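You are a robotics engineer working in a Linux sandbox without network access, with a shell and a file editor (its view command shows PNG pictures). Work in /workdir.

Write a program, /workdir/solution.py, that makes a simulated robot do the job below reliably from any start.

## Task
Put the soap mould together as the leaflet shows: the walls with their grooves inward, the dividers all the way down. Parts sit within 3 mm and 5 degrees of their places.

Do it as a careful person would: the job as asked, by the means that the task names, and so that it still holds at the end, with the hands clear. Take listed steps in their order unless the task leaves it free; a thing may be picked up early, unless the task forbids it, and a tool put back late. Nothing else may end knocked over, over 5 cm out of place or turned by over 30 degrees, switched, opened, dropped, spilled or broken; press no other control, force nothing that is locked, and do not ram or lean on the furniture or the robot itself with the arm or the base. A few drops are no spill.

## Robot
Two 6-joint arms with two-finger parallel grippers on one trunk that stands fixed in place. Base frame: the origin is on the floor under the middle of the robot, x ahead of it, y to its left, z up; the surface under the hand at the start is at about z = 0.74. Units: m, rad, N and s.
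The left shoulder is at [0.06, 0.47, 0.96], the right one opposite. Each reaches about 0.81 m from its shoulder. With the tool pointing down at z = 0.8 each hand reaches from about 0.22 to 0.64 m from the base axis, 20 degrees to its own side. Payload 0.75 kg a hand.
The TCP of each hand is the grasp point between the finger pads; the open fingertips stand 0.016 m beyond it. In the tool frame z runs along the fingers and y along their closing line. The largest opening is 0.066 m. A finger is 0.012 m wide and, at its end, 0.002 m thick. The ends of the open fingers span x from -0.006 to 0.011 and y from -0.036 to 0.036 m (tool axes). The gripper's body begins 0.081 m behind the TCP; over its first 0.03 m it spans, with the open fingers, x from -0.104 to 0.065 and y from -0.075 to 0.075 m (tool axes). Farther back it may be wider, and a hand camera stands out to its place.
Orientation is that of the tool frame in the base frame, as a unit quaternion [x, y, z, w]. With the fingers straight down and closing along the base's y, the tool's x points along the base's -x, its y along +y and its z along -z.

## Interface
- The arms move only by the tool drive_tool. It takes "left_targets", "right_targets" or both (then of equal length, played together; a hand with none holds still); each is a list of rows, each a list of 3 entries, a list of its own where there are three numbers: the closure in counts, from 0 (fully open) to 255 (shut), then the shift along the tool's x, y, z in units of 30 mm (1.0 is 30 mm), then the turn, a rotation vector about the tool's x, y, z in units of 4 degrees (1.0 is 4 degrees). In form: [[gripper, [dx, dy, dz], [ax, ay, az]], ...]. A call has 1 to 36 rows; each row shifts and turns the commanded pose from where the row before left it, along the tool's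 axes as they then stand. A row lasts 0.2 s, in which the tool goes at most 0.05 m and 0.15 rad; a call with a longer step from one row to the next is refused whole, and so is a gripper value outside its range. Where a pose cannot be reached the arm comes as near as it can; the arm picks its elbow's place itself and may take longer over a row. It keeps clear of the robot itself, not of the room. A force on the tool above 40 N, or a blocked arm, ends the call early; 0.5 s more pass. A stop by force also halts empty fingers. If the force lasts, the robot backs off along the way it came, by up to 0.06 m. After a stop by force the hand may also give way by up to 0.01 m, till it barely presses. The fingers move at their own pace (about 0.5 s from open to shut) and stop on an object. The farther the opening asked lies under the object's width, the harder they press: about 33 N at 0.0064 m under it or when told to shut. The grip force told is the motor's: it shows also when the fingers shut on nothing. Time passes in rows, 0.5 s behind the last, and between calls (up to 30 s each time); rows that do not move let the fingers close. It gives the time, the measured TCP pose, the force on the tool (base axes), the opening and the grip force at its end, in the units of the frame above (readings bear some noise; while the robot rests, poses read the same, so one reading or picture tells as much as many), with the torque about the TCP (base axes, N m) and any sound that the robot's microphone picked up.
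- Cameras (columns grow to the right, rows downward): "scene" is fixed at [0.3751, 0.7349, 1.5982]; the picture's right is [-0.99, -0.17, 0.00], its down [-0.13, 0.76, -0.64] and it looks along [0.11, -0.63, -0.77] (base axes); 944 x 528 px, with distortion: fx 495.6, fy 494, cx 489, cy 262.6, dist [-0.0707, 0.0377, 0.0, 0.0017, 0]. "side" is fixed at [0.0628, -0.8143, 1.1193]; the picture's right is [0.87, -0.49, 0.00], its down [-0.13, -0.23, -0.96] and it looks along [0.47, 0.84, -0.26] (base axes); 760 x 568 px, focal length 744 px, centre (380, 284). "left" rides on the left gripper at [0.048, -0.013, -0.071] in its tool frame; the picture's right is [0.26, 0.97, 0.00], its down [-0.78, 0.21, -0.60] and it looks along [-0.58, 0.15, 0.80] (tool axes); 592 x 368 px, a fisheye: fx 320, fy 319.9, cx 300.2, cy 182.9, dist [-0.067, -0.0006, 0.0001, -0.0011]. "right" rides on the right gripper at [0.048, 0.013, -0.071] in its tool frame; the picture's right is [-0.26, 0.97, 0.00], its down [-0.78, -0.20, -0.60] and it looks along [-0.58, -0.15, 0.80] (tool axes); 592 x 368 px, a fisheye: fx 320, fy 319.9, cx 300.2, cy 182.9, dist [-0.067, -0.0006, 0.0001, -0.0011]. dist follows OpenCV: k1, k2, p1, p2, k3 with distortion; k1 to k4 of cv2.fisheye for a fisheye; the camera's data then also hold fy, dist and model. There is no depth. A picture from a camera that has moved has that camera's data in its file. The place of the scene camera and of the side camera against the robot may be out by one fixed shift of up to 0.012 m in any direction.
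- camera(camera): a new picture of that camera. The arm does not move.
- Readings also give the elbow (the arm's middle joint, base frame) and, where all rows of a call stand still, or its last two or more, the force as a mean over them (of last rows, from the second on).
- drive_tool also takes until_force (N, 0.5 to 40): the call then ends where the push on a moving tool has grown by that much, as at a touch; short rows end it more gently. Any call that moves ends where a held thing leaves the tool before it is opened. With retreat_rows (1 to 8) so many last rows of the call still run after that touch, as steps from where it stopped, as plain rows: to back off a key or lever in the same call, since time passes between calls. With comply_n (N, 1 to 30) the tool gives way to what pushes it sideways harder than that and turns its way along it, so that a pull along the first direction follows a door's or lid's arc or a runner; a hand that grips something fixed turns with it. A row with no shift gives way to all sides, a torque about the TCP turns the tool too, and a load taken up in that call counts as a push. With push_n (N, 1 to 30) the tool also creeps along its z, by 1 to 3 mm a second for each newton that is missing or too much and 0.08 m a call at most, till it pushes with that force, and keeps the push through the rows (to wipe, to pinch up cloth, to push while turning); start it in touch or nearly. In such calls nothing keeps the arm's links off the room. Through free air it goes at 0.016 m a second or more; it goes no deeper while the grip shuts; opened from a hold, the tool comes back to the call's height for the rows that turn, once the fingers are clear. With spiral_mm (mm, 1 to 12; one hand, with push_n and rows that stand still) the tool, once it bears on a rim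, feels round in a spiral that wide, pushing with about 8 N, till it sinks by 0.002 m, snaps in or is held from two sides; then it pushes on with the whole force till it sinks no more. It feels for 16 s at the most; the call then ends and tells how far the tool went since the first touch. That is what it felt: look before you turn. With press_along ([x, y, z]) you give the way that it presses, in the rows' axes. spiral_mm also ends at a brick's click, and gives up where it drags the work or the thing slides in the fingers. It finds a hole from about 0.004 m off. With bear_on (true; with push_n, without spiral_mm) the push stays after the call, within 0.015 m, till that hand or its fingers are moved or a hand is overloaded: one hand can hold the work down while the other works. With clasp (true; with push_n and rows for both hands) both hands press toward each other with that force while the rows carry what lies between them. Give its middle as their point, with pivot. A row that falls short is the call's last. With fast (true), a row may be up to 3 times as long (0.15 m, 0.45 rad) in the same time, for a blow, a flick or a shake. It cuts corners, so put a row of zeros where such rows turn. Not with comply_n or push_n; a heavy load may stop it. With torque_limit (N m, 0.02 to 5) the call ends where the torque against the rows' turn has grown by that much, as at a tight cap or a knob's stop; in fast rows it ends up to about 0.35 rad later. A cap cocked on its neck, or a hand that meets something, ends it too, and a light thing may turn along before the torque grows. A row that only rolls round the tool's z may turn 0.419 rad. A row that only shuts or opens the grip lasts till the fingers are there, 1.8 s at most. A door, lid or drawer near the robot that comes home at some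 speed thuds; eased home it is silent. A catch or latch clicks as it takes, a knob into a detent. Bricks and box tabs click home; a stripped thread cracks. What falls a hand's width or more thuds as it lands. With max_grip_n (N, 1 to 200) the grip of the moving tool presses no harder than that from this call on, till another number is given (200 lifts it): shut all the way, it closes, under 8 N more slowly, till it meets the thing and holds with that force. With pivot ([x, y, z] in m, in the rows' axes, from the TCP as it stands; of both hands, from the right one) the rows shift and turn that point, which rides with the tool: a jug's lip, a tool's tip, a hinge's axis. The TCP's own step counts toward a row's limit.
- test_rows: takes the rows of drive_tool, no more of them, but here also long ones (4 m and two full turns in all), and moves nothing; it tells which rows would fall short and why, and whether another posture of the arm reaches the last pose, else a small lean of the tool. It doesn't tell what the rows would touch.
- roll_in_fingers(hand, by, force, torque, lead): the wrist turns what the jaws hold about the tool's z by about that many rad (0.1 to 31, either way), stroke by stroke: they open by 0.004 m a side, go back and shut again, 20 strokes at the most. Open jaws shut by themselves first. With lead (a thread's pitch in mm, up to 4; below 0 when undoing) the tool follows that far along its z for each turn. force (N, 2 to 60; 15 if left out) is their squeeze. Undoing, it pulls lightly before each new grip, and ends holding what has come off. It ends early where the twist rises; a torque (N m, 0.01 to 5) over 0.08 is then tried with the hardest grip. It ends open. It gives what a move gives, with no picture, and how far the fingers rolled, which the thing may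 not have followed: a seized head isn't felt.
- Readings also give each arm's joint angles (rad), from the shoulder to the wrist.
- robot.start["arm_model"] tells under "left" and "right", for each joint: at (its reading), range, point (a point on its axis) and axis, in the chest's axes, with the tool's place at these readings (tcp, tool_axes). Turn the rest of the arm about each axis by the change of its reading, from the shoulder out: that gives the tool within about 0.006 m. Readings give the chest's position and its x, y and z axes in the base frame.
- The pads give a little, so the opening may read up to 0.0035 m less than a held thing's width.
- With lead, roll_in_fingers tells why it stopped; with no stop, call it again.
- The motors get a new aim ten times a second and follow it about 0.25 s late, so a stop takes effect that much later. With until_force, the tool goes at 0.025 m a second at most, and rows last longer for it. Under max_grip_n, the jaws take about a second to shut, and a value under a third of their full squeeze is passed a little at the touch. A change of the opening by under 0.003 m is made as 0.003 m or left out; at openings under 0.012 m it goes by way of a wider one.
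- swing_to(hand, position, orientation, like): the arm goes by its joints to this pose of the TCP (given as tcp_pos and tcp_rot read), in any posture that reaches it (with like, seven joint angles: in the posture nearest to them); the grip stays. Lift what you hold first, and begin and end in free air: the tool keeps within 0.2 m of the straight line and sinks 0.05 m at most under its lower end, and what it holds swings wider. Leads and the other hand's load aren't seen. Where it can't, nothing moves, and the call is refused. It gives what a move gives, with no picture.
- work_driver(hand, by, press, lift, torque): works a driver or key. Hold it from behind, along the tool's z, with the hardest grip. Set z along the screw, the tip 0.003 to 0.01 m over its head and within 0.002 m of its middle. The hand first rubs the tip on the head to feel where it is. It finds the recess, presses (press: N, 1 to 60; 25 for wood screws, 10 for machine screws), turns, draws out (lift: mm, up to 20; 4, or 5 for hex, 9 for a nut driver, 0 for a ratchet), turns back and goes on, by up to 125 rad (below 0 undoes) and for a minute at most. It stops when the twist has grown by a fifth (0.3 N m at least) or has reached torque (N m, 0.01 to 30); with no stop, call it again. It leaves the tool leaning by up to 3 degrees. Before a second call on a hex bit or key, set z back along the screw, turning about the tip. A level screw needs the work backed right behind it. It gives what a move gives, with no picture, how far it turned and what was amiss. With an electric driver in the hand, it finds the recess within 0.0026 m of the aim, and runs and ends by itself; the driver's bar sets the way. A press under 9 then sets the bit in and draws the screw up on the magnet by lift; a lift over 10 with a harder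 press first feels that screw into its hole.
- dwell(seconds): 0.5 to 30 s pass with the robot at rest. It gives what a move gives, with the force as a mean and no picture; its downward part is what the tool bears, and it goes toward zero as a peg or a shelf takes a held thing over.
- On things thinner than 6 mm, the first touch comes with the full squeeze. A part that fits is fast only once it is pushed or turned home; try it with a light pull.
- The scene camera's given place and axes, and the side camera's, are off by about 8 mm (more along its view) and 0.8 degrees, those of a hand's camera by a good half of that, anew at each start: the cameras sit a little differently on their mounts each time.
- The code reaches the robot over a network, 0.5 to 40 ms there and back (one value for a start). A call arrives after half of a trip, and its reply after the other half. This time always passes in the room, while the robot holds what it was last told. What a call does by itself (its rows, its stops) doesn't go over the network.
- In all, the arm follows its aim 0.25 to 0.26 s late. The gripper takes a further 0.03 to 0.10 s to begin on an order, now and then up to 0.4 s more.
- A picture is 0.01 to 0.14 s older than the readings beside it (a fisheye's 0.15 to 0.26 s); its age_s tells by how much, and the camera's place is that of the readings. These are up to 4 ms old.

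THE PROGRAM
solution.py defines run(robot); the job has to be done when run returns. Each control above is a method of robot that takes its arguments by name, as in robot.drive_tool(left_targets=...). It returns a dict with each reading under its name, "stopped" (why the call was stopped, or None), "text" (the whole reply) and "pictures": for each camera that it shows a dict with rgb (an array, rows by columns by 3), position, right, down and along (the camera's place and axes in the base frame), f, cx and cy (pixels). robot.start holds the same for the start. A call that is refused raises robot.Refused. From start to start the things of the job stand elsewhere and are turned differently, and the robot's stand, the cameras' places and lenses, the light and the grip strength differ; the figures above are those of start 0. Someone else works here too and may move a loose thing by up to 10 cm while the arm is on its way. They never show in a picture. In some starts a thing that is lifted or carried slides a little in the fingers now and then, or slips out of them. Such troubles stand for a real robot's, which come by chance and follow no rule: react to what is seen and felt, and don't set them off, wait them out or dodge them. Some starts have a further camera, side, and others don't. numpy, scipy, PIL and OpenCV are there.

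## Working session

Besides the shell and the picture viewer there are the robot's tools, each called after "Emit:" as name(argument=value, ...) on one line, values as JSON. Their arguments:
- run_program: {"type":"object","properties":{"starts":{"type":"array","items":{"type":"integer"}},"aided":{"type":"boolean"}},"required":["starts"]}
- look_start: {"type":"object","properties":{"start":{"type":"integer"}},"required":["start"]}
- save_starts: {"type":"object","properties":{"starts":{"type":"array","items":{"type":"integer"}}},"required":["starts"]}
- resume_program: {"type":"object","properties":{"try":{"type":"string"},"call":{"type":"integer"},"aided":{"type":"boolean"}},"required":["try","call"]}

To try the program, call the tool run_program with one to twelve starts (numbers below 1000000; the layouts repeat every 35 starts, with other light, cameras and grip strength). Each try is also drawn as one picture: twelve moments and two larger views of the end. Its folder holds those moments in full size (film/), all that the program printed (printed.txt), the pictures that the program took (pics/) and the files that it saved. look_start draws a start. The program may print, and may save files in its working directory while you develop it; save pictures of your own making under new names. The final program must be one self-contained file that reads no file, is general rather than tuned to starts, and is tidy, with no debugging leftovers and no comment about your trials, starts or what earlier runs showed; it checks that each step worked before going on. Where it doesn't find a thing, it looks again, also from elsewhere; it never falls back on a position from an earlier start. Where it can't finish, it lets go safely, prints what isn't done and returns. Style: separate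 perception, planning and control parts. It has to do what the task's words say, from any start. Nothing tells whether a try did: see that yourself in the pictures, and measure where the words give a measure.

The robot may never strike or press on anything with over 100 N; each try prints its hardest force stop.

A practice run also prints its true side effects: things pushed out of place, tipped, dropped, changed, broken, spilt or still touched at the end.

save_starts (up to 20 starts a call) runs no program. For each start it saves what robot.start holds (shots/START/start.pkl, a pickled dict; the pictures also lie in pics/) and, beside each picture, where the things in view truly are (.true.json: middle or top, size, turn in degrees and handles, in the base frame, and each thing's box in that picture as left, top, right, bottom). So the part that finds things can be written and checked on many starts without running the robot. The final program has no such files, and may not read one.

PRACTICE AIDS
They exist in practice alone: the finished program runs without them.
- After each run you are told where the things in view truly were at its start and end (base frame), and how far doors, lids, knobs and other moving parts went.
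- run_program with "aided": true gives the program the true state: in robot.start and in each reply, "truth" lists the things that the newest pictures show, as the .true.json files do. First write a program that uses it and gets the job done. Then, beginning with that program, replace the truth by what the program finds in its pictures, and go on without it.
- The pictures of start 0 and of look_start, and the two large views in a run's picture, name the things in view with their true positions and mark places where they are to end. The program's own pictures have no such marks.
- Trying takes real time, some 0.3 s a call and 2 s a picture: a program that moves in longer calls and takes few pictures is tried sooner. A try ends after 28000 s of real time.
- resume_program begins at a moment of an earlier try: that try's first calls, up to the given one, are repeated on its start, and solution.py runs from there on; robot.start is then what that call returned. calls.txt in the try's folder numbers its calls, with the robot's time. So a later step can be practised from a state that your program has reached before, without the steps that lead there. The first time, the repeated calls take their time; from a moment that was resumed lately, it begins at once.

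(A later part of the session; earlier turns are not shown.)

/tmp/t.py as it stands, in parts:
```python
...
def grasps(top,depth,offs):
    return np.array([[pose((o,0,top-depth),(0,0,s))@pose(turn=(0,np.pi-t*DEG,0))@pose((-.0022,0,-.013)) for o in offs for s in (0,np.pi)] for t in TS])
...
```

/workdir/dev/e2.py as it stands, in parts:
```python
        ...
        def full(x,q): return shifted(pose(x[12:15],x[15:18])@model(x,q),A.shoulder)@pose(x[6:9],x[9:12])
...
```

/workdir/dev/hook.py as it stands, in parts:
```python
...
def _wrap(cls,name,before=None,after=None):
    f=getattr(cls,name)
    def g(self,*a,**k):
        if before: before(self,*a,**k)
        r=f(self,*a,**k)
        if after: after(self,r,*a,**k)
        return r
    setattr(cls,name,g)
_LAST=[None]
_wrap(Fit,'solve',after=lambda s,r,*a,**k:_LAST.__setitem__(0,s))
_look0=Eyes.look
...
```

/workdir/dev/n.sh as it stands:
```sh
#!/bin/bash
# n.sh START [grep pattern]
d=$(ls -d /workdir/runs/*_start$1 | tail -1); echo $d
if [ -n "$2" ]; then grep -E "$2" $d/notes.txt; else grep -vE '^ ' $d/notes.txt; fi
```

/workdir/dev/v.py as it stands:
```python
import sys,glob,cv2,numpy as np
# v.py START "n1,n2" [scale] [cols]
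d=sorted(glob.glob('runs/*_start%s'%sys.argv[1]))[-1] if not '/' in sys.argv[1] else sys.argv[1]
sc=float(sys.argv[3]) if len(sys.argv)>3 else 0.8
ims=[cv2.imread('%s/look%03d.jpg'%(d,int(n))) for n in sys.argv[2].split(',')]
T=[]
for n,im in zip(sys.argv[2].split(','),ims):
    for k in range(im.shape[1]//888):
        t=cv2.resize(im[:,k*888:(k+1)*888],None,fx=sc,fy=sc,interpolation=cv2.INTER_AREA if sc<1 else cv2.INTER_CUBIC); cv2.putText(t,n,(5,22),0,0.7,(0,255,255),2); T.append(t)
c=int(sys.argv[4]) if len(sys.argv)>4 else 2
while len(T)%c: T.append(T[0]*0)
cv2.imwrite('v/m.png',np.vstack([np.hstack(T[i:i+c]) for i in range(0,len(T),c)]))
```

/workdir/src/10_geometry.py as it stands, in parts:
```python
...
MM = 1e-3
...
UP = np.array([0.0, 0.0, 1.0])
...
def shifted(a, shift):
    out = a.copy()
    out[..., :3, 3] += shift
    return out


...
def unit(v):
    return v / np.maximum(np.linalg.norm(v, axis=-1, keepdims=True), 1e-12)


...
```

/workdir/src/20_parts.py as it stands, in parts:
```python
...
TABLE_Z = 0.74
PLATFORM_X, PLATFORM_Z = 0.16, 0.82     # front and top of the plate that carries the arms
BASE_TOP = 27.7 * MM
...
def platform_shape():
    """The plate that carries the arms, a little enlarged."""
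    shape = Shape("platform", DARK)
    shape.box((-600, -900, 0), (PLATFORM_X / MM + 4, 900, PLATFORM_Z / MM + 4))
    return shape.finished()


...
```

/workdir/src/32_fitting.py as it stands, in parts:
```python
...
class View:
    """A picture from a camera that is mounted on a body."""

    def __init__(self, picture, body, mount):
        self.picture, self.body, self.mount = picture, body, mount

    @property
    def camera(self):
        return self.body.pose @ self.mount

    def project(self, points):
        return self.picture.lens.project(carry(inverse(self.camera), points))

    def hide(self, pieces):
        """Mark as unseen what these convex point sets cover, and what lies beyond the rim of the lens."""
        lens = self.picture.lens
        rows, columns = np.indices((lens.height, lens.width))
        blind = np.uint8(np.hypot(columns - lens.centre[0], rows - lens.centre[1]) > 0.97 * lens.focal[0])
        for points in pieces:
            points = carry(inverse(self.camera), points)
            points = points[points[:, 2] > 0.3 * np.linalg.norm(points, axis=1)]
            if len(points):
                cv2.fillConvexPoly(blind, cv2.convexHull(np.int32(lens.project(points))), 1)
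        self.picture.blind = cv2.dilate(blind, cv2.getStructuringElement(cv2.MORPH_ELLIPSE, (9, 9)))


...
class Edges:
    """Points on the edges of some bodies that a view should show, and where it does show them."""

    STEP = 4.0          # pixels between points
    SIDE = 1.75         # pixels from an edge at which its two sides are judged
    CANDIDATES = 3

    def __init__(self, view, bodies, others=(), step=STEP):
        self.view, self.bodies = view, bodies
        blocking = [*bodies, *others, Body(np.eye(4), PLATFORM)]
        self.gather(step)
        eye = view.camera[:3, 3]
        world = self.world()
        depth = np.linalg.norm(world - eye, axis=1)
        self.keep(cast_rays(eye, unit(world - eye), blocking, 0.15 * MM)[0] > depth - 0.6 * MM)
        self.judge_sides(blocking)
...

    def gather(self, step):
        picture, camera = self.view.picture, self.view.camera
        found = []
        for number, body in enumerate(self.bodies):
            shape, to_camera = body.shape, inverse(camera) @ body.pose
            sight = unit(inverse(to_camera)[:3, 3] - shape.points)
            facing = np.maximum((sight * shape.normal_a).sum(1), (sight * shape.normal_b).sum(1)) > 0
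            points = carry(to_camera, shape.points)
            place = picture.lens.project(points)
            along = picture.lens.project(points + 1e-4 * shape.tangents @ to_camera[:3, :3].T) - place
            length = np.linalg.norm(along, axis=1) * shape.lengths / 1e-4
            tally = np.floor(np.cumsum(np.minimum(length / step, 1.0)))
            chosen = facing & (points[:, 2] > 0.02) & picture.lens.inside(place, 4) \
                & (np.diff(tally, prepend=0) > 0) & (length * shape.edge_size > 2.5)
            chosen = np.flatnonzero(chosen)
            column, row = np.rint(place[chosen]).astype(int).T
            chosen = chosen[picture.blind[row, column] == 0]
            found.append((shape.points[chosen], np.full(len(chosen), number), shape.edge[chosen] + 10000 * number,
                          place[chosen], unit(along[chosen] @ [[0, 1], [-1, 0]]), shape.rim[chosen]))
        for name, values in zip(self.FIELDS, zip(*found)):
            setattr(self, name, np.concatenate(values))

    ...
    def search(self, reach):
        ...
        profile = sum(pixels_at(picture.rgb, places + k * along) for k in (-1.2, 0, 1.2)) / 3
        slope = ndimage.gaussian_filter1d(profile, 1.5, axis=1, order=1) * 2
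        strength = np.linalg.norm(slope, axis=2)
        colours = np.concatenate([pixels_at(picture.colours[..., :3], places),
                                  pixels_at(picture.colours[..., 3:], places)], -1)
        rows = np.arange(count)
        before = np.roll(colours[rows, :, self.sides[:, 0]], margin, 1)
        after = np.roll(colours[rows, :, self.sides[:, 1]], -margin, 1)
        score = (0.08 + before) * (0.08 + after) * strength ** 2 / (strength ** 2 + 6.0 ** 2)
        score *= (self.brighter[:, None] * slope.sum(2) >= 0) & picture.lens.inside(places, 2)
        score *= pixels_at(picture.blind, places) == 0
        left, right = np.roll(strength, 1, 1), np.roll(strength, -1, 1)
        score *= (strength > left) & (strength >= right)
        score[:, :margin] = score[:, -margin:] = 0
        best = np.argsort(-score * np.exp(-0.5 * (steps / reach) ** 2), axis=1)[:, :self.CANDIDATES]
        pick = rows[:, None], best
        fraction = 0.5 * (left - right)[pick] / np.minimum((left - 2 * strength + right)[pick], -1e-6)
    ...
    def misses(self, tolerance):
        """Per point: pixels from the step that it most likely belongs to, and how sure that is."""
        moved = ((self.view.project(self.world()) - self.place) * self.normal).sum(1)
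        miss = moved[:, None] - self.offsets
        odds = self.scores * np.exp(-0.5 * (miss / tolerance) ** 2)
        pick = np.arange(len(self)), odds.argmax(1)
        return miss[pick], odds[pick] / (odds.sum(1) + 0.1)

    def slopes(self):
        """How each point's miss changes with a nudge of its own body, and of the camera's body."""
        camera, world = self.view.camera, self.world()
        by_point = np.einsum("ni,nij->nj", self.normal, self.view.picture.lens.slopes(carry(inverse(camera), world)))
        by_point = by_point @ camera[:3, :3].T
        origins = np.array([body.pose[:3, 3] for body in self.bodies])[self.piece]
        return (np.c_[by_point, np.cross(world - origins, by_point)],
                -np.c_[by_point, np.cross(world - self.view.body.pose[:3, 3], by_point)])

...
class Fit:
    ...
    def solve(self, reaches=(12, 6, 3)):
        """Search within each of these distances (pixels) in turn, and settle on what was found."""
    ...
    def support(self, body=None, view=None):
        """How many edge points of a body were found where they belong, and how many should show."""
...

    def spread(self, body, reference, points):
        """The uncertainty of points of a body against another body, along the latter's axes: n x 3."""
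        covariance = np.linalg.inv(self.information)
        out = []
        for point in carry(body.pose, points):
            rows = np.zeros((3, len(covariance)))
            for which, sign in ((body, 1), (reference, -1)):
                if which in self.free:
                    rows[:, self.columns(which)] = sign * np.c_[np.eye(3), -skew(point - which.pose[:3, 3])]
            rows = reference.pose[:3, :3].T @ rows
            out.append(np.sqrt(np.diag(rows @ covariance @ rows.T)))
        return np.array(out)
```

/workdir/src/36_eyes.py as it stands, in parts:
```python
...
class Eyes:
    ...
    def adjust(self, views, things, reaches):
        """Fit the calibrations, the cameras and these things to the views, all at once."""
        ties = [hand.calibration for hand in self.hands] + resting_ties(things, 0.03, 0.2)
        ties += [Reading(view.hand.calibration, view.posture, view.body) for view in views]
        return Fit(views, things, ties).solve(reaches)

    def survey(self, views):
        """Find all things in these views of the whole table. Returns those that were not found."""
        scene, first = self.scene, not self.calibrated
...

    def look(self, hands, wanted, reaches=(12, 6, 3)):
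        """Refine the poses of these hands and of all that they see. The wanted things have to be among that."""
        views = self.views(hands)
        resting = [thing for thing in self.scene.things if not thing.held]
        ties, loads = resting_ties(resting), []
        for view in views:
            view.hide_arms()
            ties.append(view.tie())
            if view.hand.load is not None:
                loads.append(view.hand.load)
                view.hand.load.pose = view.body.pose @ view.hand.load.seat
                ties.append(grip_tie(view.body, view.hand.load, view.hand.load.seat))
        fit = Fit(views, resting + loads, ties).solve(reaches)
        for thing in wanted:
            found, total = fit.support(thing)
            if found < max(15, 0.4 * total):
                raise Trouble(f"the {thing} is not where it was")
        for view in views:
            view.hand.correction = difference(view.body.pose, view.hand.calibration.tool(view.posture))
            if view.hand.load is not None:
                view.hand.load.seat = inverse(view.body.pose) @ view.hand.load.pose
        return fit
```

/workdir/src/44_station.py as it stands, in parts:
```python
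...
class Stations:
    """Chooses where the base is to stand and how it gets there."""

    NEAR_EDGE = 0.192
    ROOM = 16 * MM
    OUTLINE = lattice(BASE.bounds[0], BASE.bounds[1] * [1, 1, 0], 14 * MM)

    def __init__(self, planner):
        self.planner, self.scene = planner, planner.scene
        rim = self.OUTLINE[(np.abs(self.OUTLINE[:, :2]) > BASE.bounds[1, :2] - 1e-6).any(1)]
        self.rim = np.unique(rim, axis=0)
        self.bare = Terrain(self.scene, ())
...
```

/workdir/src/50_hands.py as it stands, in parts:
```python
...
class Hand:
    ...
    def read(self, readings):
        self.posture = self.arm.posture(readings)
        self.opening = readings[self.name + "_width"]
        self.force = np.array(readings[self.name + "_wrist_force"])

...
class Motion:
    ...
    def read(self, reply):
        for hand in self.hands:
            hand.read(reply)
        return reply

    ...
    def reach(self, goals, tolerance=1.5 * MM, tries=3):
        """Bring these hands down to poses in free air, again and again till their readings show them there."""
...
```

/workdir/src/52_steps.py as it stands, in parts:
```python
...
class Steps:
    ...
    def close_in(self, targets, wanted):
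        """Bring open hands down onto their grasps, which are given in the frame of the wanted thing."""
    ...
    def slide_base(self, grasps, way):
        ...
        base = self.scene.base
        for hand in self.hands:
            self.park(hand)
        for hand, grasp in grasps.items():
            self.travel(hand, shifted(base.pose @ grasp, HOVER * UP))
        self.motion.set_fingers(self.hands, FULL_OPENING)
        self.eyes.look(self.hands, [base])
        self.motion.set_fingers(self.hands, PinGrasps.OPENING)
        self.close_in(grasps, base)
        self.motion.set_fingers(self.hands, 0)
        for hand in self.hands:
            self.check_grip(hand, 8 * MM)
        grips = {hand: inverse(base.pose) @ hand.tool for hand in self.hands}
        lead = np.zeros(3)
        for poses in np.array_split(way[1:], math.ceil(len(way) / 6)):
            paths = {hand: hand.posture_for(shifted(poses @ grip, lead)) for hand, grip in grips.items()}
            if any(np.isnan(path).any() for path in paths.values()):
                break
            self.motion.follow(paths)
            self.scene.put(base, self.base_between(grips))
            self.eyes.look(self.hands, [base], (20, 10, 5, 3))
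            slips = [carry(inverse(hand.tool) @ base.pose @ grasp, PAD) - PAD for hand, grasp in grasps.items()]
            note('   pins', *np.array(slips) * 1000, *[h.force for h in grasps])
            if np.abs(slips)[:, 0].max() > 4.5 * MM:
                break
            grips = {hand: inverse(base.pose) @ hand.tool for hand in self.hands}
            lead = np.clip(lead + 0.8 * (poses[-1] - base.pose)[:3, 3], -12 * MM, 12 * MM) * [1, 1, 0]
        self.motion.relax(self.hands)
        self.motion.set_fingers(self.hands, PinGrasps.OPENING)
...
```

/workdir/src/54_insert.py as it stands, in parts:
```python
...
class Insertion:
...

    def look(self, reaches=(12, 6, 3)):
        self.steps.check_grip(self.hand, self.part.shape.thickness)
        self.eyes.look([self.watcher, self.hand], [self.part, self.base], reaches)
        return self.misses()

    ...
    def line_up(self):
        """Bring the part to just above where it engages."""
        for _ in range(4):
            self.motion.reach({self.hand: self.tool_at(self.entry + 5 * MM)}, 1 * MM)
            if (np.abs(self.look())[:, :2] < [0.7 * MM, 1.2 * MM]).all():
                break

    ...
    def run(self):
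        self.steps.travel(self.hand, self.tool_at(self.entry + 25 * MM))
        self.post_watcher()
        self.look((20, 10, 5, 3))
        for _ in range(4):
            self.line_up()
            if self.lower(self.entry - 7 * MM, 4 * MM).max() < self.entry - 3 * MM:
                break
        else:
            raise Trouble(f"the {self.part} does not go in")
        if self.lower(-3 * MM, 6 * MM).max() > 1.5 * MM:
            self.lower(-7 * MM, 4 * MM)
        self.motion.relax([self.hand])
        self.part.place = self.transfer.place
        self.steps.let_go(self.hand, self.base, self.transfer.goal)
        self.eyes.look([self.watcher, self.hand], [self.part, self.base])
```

View /workdir/v/m.png

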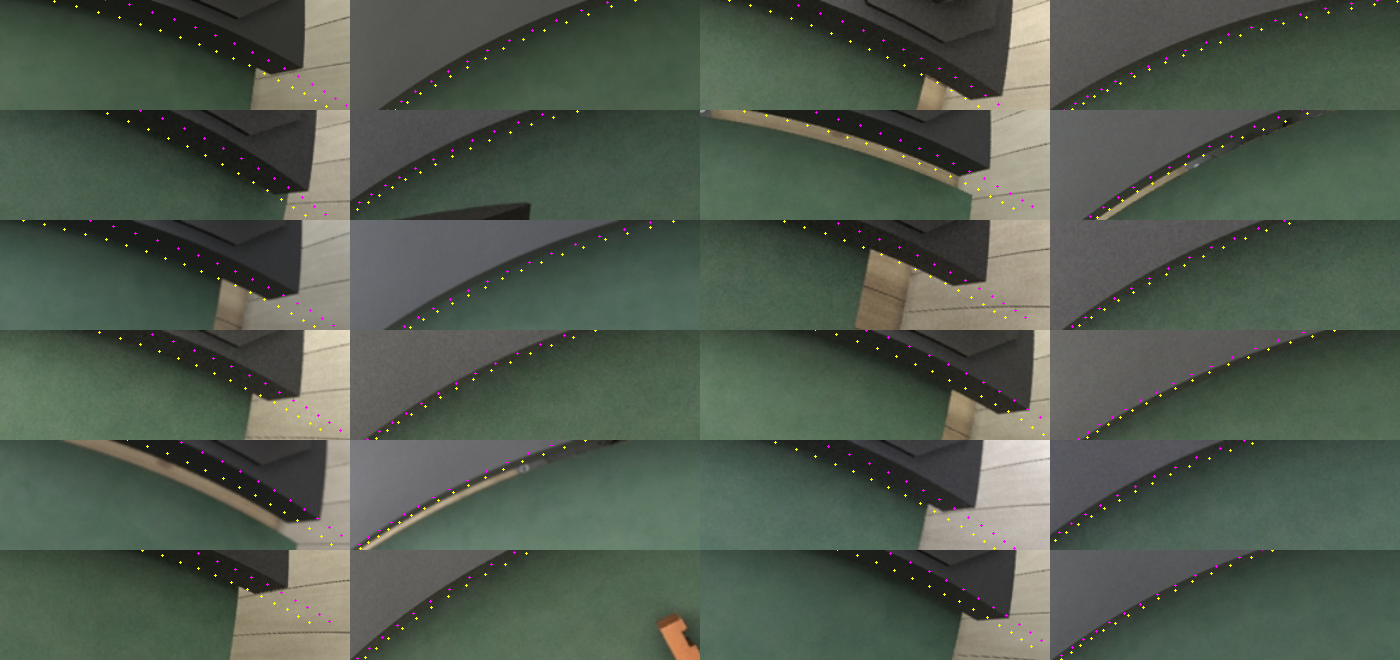

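```bash
cd /workdir && python3 - <<'E'
def sub(fn,*pairs):
    s=open(fn).read()
    for a,b in zip(pairs[::2],pairs[1::2]):
        assert a in s,(fn,a); s=s.replace(a,b)
    open(fn,'w').write(s)
open('dev/sub.py','w').write('''def sub(fn,*pairs):
    s=open('/workdir/'+fn).read()
    for a,b in zip(pairs[::2],pairs[1::2]):
        if isinstance(a,tuple): i=s.index(a[0]); j=s.index(a[1],i) if a[1] else len(s); s=s[:i]+b+s[j:]
        else: assert a in s,(fn,a); s=s.replace(a,b)
    open('/workdir/'+fn,'w').write(s)
''')
E
cat > /tmp/e.py <<'E'
exec(open('/workdir/dev/sub.py').read())
sub('src/20_parts.py',"PLATFORM_X, PLATFORM_Z = 0.16, 0.82     # front","PLATFORM_X, PLATFORM_Z = 0.178, 0.82    # front","PLATFORM_X / MM + 4","PLATFORM_X / MM + 10")
sub('src/44_station.py',"NEAR_EDGE = 0.192","NEAR_EDGE = 0.198")
sub('src/32_fitting.py',
"""    CANDIDATES = 3
""","""    CANDIDATES = 3
    NEAR = 0.17         # for points nearer to the camera than this, a 'pixel' is taken that much larger
""",
"""            found.append((shape.points[chosen], np.full(len(chosen), number), shape.edge[chosen] + 10000 * number,
                          place[chosen], unit(along[chosen] @ [[0, 1], [-1, 0]]), shape.rim[chosen]))
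""","""            pixel = np.clip(self.NEAR / np.linalg.norm(points[chosen], axis=1, keepdims=True), 1, 2.5)
            found.append((shape.points[chosen], np.full(len(chosen), number), shape.edge[chosen] + 10000 * number,
                          place[chosen], pixel * unit(along[chosen] @ [[0, 1], [-1, 0]]), shape.rim[chosen]))
""",
"""    def gather(self, step):""","""    @property
    def gauge(self):
        \"\"\"Measures a move in the picture along each point's normal.\"\"\"
        return self.normal / (self.normal ** 2).sum(1, keepdims=True)

    def gather(self, step):""",
"- self.place) * self.normal).sum(1)","- self.place) * self.gauge).sum(1)",
'np.einsum("ni,nij->nj", self.normal,','np.einsum("ni,nij->nj", self.gauge,',
"(0.08 + before) * (0.08 + after) * strength ** 2 / (strength ** 2 + 6.0 ** 2)","(0.06 + before) * (0.06 + after) * strength ** 3 / (strength ** 3 + 6.0 ** 3)",
"""    def spread(self, body, reference""","""    def share(self, body):
        found, total = self.support(body)
        return found / (total + 15)

    def solve_warily(self, wanted):
        \"\"\"Search nearby; a wider search may go astray, so it counts only if it explains the wanted bodies much better.\"\"\"
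        start = [body.pose for body in self.free]
        near = min(map(self.solve((8, 4, 2.5)).share, wanted))
        if near < 0.7:
            kept, edges, information = [body.pose for body in self.free], self.edges, self.information
            self.move_to(start)
            if min(map(self.solve((22, 11, 5, 2.5)).share, wanted)) < near + 0.12:
                self.move_to(kept)
                self.edges, self.information = edges, information
        return self

    def move_to(self, poses):
        for body, where in zip(self.free, poses):
            body.pose = where

    def spread(self, body, reference""")
sub('src/36_eyes.py',"def look(self, hands, wanted, reaches=(12, 6, 3)):","def look(self, hands, wanted):",
".solve(reaches)\n        for thing in wanted:\n            found, total = fit.support(thing)\n            if found < max(15, 0.4 * total):",".solve_warily(wanted)\n        for thing in wanted:\n            if fit.share(thing) < 0.4:")
sub('src/54_insert.py',"def look(self, reaches=(12, 6, 3)):","def look(self):","[self.part, self.base], reaches)","[self.part, self.base])","self.look((20, 10, 5, 3))","self.look()")
sub('src/52_steps.py',"[base], (20, 10, 5, 3))","[base])",
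"        self.close_in(grasps, base)\n","""        for above in (20 * MM, 0):
            self.motion.reach({hand: shifted(base.pose @ grasp, above * UP) for hand, grasp in grasps.items()})
            self.eyes.look(self.hands, [base])
""")
sub('dev/hook.py',"_wrap(Fit,'solve',after","_wrap(Fit,'solve_warily',after=lambda s,r,*a,**k:_LAST.__setitem__(0,s))\n_wrap(Fit,'solve',after")
E
python3 /tmp/e.py; python3 dev/s6.py "[70,71,72]" 2>&1 | cut -c1-200; python3 dev/p1.py "range(0,35,3)" | cut -c1-200 | tail -14; dev/build.sh dev/hook.py
```

```text
70 base:1176/0.92 ; rack:1403/0.71 2260/0.90 ; side:784/0.85 ; side:927/0.87 ; end :335/0.80 ; end :341/0.85 ; 12s
   base -1,-0,-0 0.1 | rack -0,-1,0 0.1 | side w -1,1,-0 -0.3 | side w -1,1,-0 0.2 | end wa -2,1,0 -0.3 | end wa -2,1,0 0.3
   res max [0.52  0.366 0.67 ] [0.143 0.111 0.12 ] [(0.44, 0.01), (0.52, 0.01), (0.53, 0.02), (0.58, 0.02)] 
71 base:1133/0.95 ; rack:1171/0.71 1901/0.90 ; side:948/0.88 ; side:833/0.86 ; end :362/0.86 ; end :466/0.85 ; 11s
   base -6,-4,0 -0.5 | rack -8,-6,0 -0.8 | side w -5,-3,-0 -0.2 | side w -4,-3,-0 -0.8 | end wa -4,-2,0 0.1 | end wa -5,-2,0 -0.3
   res max [0.308 0.37  0.539] [0.118 0.086 0.126] [(0.61, 0.01), (0.47, 0.02), (0.62, 0.01), (0.59, 0.02)] 
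72 base:1164/0.97 ; rack:1335/0.71 1979/0.87 ; side:779/0.85 ; side:772/0.87 ; end :442/0.82 ; end :400/0.89 ; 11s
   base -2,1,0 0.2 | rack -2,-0,0 -0.4 | side w -1,2,-0 0.0 | side w -1,2,-0 -0.0 | end wa -1,2,-0 -0.1 | end wa -0,3,0 0.1
   res max [0.434 0.663 0.839] [0.104 0.106 0.112] [(0.42, 0.02), (0.55, 0.02), (0.52, 0.04), (0.51, 0.03)] 
0 3s slide 16/16->(0.35,0.02,0) s19
3 3s slide 19/19->(0.35,0.04,0) s23
6 3s slide 16/16->(0.35,0.03,0) s20
9 3s slide 16/16->(0.35,0.05,0) s19
12 4s l side  ASIDE c2.7 off13 tilt-0 lean0; slide 22/22->(0.35,0.04,0) s35
15 2s slide 16/16->(0.35,0.03,0) s18
18 4s l side  ASIDE c2.6 off-13 tilt-0 lean0; slide 28/28->(0.35,0.04,0) s19
21 4s l side  ASIDE c4.6 off13 tilt-20 lean0; slide 19/19->(0.35,0.03,0) s18
24 3s slide 12/12->(0.35,0.03,0) s31
27 3s slide 16/16->(0.35,0.03,0) s20
30 3s slide 28/28->(0.35,0.04,0) s19
33 3s slide 25/25->(0.35,0.04,0) s19
2217 solution.py
```

Emit:
run_program(starts=[0], aided=true)

```text
start 0: the program ran to its end; ended at 650 s after 362 calls; force stops 0; side effects: bars cross is still touched; picture: runs/015_start0/film.png
truly, at the start (base frame, m): soap mould base middle [0.484, -0.012, 0.765], turned -165.0 degrees; long side wall middle [0.509, 0.175, 0.762], turned 6.0 degrees; short end wall middle [0.433, 0.435, 0.762], turned 17.0 degrees; long side wall middle [0.543, 0.262, 0.762], turned -11.0 degrees; short end wall middle [0.45, 0.352, 0.762], turned 17.0 degrees; long divider middle [0.482, -0.247, 0.768], turned 27.0 degrees; short divider middle [0.503, -0.288, 0.777], turned 27.0 degrees; short divider middle [0.524, -0.329, 0.777], turned 27.0 degrees; short divider middle [0.545, -0.37, 0.777], turned 27.0 degrees; divider rack middle [0.513,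 -0.308, 0.754], turned -63.0 degrees
truly, at the end (base frame, m): soap mould base middle [0.358, 0.028, 0.765], turned -179.0 degrees; long side wall middle [0.356, 0.117, 0.79], turned 1.0 degrees; short end wall middle [0.484, 0.031, 0.79], turned -89.0 degrees; long side wall middle [0.36, -0.061, 0.79], turned -179.0 degrees; short end wall middle [0.233, 0.026, 0.79], turned 91.0 degrees; long divider middle [0.358, 0.028, 0.79], turned 1.0 degrees; short divider middle [0.36, 0.032, 0.861], turned -89.0 degrees; short divider middle [0.298, 0.027, 0.799], turned 91.0 degrees; short divider middle [0.543, -0.367, 0.777], turned 27.0 degrees; divider rack middle [0.511, -0.304, 0.754], turned -63.0 degrees
EXC Trouble('the base is not where it was')
```

```bash
cd /workdir && dev/n.sh 0 | grep -v "  look\|reach" | sed 's/ sd \[[^]]*\]//' | cut -c1-150
```

```text
/workdir/runs/015_start0
[0] LOOK ROUND
[27] SLIDE [ 0.48 -0.01] 15 -> [0.35 0.03] 0
[46]    pins [-3.57  8.31  1.71] [-0.98 -0.24 -3.53] [ 9.4 -5.8 -7.9] [10.4  8.3 -7. ]
[50]    pins [-1.73  0.27 -5.17] [-1.21  0.21 -4.35] [ 9.3 -4.7 -6. ] [ 8.1  9.3 -7.2]
[54]    pins [-1.94  0.41 -5.1 ] [-1.14  0.38 -5.14] [ 7.2 -4.5 -5.5] [ 7.3  7.6 -4.6]
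[61]   slid, off by [ 3.55 -1.78] 1.4
[61] TAKE left side wall 0 c1.6 off-13 tilt-0 lean0
[70]   closed in [-0.64  1.44 -1.46]
[72]   taken w21.5 grip [ 0.64 -0.   -1.46]
[77]     miss x-0.2 y0.5,-0.3 z22.8,25.6 roll0.8 grip [-0.7 -0.  -2.9] [-0.   0.5  0. ] F [0. 1. 0.]
[83]     miss x1.1 y-0.9,-0.8 z5.0,5.5 roll0.2 grip [ 0.4  0.  -3. ] [ 0.   0.7 -0. ] F [-2.  2.  2.]
[89]     miss x0.5 y0.1,0.9 z5.0,5.1 roll-0.0 grip [ 0.4 -0.  -3. ] [-0.   0.7 -0. ] F [ 1. -1.  2.]
[93]     miss x0.7 y1.1,0.6 z-6.5,-6.9 roll0.3 grip [ 0.8  0.  -2.8] [-0.1  0.7  0.1] F [ 0. -1.  2.]
[97]     miss x1.1 y0.9,1.2 z-21.2,-21.8 roll0.2 grip [ 0.7  0.  -2.8] [-0.2  0.5  0.1] F [-2.  1. 15.]
[104]   PLACED [[0.6, 0.7, 0.7], [0.6, 1.4, 0.5]]
[104] TAKE left side wall 1 c4.1 off13 tilt-10 lean0
[115]   closed in [-0.87 -1.07 -2.9 ]
[117]   taken w21.5 grip [-1.36  0.   -2.71]
[123]     miss x-3.3 y-5.4,-3.6 z17.3,20.2 roll-1.1 grip [-1.8 -0.3 -2.6] [0.4 1.4 0.1] F [-4.  7.  0.]
[129]     miss x-0.6 y-0.9,-0.1 z3.4,4.6 roll0.3 grip [-1.7 -0.3 -2.7] [0.4 1.9 0.1] F [-6. 11. -2.]
[133]     miss x-1.0 y0.2,1.6 z-0.8,-1.4 roll0.9 grip [-1.7 -0.3 -2.7] [0.3 1.8 0.1] F [-2.  0.  2.]
[139]     miss x-0.9 y-0.2,1.3 z6.6,6.3 roll-0.1 grip [-1.8 -0.3 -2.4] [0.3 1.8 0.1] F [ 0. -1.  2.]
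[145]     miss x2.3 y-1.2,-0.9 z1.4,4.7 roll-0.4 grip [-1.8 -0.3 -2.5] [ 0.2  1.9 -0.1] F [-6. 14.  0.]
[150]     miss x-0.5 y-1.6,-3.4 z5.0,2.4 roll0.1 grip [-1.7 -0.3 -2.7] [ 0.2  1.8 -0.1] F [ 0. -1.  1.]
[156]     miss x0.0 y0.3,1.1 z3.8,5.3 roll-0.3 grip [-1.7 -0.3 -2.6] [0.2 2.  0. ] F [-5.  9. -1.]
[160]     miss x-0.7 y1.1,1.5 z-4.1,-5.1 roll0.7 grip [-1.9 -0.3 -2.4] [0.  2.  0.1] F [ 1. -4.  2.]
[164]     miss x-0.8 y1.8,1.1 z-21.1,-19.9 roll0.3 grip [-1.8 -0.4 -2.5] [0.5 2.8 0.1] F [ 2. -9. 12.]
[168]     miss x-1.0 y1.2,1.4 z-21.5,-19.9 roll0.2 grip [-2.  -0.4 -2.4] [0.7 3.  0.2] F [-2. -2. 20.]
[175]   PLACED [[-0.5, 1.6, 0.2], [-0.5, 0.6, 0.6]]
[175] TAKE left end wall 3 c1.4 off11 tilt-0 lean0
[186]   closed in [ 2.85 -1.01 -0.39]
[188]   taken w14.0 grip [-2.85  0.   -0.39]
[193]     miss x1.1 y2.0,-4.7 z15.1,21.7 roll-0.3 grip [-2.3  0.4 -0.7] [-0.9  0.8  0.4] F [-1.  4. -0.]
[198]     miss x0.3 y0.4,-0.1 z3.0,4.3 roll-0.2 grip [-0.5  0.3 -1.1] [-0.9  1.5  0.2] F [-0. -0.  1.]
[202]     miss x1.0 y0.2,-0.2 z-6.4,-5.2 roll-0.3 grip [-0.7  0.3 -1.1] [-0.8  1.4  0.3] F [ 1. -1.  3.]
[206]     miss x-0.6 y-0.7,-0.9 z-44.2,-45.5 roll-0.5 grip [-2.7  0.3 -0.9] [-0.7  0.6  0.5] F [-0. -1. 12.]
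[213]   PLACED [[-0.1, -0.8, 0.4], [-0.1, -1.1, 0.0]]
[213] TAKE left end wall 2 c2.9 off-11 tilt10 lean0
[223]   closed in [ 0.2  -0.6   0.01]
[225]   taken w14.0 grip [-0.19  0.   -0.03]
[231]     miss x5.1 y-1.7,-4.3 z16.5,14.1 roll-0.3 grip [-0.1  0.2 -0.1] [-0.5  0.1  0.2] F [-7.  6. -0.]
[237]     miss x-1.0 y0.3,0.6 z3.2,2.5 roll-0.2 grip [0.1 0.2 0.1] [-0.4  0.1  0.3] F [ 2. -2.  2.]
[243]     miss x0.3 y0.9,0.5 z5.8,5.4 roll0.2 grip [ 0.   0.2 -0.1] [-0.5  0.1  0.3] F [-4.  3.  1.]
[247]     miss x-0.7 y0.4,0.3 z-6.5,-8.4 roll-0.0 grip [0.  0.3 0.1] [-0.3 -0.6  0.1] F [ 1. -0.  2.]
[251]     miss x-1.6 y1.2,1.6 z-43.9,-45.3 roll0.2 grip [0.1 0.2 0. ] [-0.3 -0.4  0.3] F [ 2. -4.  5.]
[258]   PLACED [[-0.8, 0.4, 0.4], [-0.8, 1.1, 0.3]]
[258] TAKE right long divider 4 c2.3 off-12 tilt5 lean0
[268]   closed in [-0.23 -1.36 -0.56]
[270]   taken w2.7 grip [-0.18  0.   -0.58]
[275]     miss x1.4 y5.5,2.9 z18.9,17.4 roll-0.7 grip [ 0.1  0.6 -2.4] [0.  0.2 0.1] F [-4. -8.  0.]
[281]     miss x0.7 y-1.8,-1.8 z3.7,2.2 roll-0.2 grip [ 0.   0.6 -2.3] [ 0.2 -0.2  0.1] F [3. 3. 2.]
[285]     miss x0.1 y-0.7,-1.5 z3.9,4.6 roll-0.1 grip [ 0.2  0.7 -1.8] [0.1 0.  0.2] F [-1. -1.  3.]
[290]     miss x0.3 y0.8,-0.0 z4.5,5.1 roll0.1 grip [ 0.1  0.8 -1.5] [0.  0.  0.2] F [1. 1. 2.]
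[294]     miss x-0.3 y0.4,-0.1 z-5.9,-6.3 roll0.1 grip [-0.1  0.7 -2.1] [ 0.1 -0.3  0.1] F [1. 2. 3.]
[298]     miss x0.1 y2.3,1.5 z-44.7,-43.8 roll-0.0 grip [-1.1  0.4 -2.9] [ 0.4 -0.5 -0. ] F [ 3.  3. 10.]
[305]   PLACED [[-0.5, 1.3, -0.1], [-0.5, 0.5, 0.1]]
[305] TAKE right short divider 7 c1.5 off0 tilt5 lean0
[315]   closed in [ 1.24 -1.58  1.46]
[317]   taken w2.7 grip [1.1  0.   1.56]
[322]     miss x-1.0 y-4.7,-2.2 z22.6,18.7 roll-0.5 grip [1.1 0.7 1.7] [ 0.2 -0.5  0.1] F [-4. -7.  0.]
[328]     miss x-0.6 y0.6,0.8 z4.7,4.2 roll0.1 grip [1.  0.6 1.4] [ 0.2 -0.6  0.2] F [1. 2. 3.]
[332]     miss x-0.0 y0.4,0.3 z-6.6,-6.2 roll-0.4 grip [1.1 0.5 1.1] [ 0.5 -0.6  0.4] F [1. 2. 2.]
[336]     miss x-0.4 y0.7,0.3 z-44.9,-44.2 roll-0.6 grip [0.5 0.6 1. ] [ 0.6 -0.5  0.4] F [ 1.  3. 10.]
[343]   PLACED [[-0.3, -0.2, 0.3], [-0.3, 0.4, 0.6]]
[343] TAKE right short divider 6 c1.8 off0 tilt-5 lean0
[353]   closed in [-0.65 -2.08 -1.7 ]
[355]   taken w2.7 grip [-0.79  0.   -1.63]
[362] EXC Traceback (most recent call last):
<run_path>.Trouble: the base is not where it was

[362] real 590 s, cpu 46 s
```

```bash
cd /workdir && python3 dev/v.py 0 46,290,362; dev/n.sh 0 "look" | awk '{print $1,$3,$4,$5,$6,$7}' | tr '\n' ';' | sed 's/corr [lr][^;]*//g' | cut -c1-1800
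```

```text
/workdir/runs/015_start0     ;[32] base 292/324 ;[37] base 240/342 ;[41] base 212/348 ;[46] base 237/349 ;[50] base 218/237 ;[54] base 201/224 ;[61] base 294/348 ;[65] side 182/247 ;[69] side 132/264 ;[77] side 371/412 base 235/259 corr;[83] side 387/433 base 221/240 corr;[89] side 395/438 base 218/241 corr;[93] side 400/443 base 157/174 corr;[97] side 389/440 base 155/168 corr;[104] side 522/573 base 234/252 corr;[109] side 240/315 ;[114] side 255/339 ;[123] side 333/380 base 127/165 corr;[129] side 336/369 base 102/162 corr;[133] side 322/365 base 98/161 corr;[139] side 341/381 base 101/161 corr;[145] side 331/377 base 100/161 corr;[150] side 338/380 base 103/163 corr;[156] side 339/381 base 94/162 corr;[160] side 339/387 base 86/161 corr;[164] side 328/358 base 79/159 corr;[168] side 328/372 base 72/161 corr;[175] side 494/559 base 98/180 corr;[179] end w 157/184 ;[185] end w 152/209 ;[193] end w 227/238 base 102/104;[198] end w 218/231 base 96/97;[202] end w 207/223 base 96/96;[206] end w 170/178 base 40/54;[213] end w 330/340 base 94/95;[217] end w 161/183 ;[222] end w 158/202 ;[231] end w 223/239 base 125/126;[237] end w 231/248 base 94/96;[243] end w 200/249 base 93/126;[247] end w 217/229 base 92/92;[251] end w 183/188 base 86/86;[258] end w 319/330 base 114/114;[262] long 196/212 ;[267] long 212/236 ;[275] long 246/295 base 58/71 corr;[281] long 258/300 base 59/71 corr;[285] long 257/302 base 56/72 corr;[290] long 258/302 base 51/70 corr;[294] long 245/293 base 53/70 corr;[298] long 197/259 base 52/71 corr;[305] long 406/476 base 53/71 corr;[309] short 128/136 ;[314] short 143/151 ;[322] short 150/206 base 72/73 corr;[328] short 187/222 base 70/73 corr;[332] short 174/205 base 76/76 corr;[336] short 99/144 base 41/41 corr;[343] short 212/253 base 66/66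 corr;[34
```

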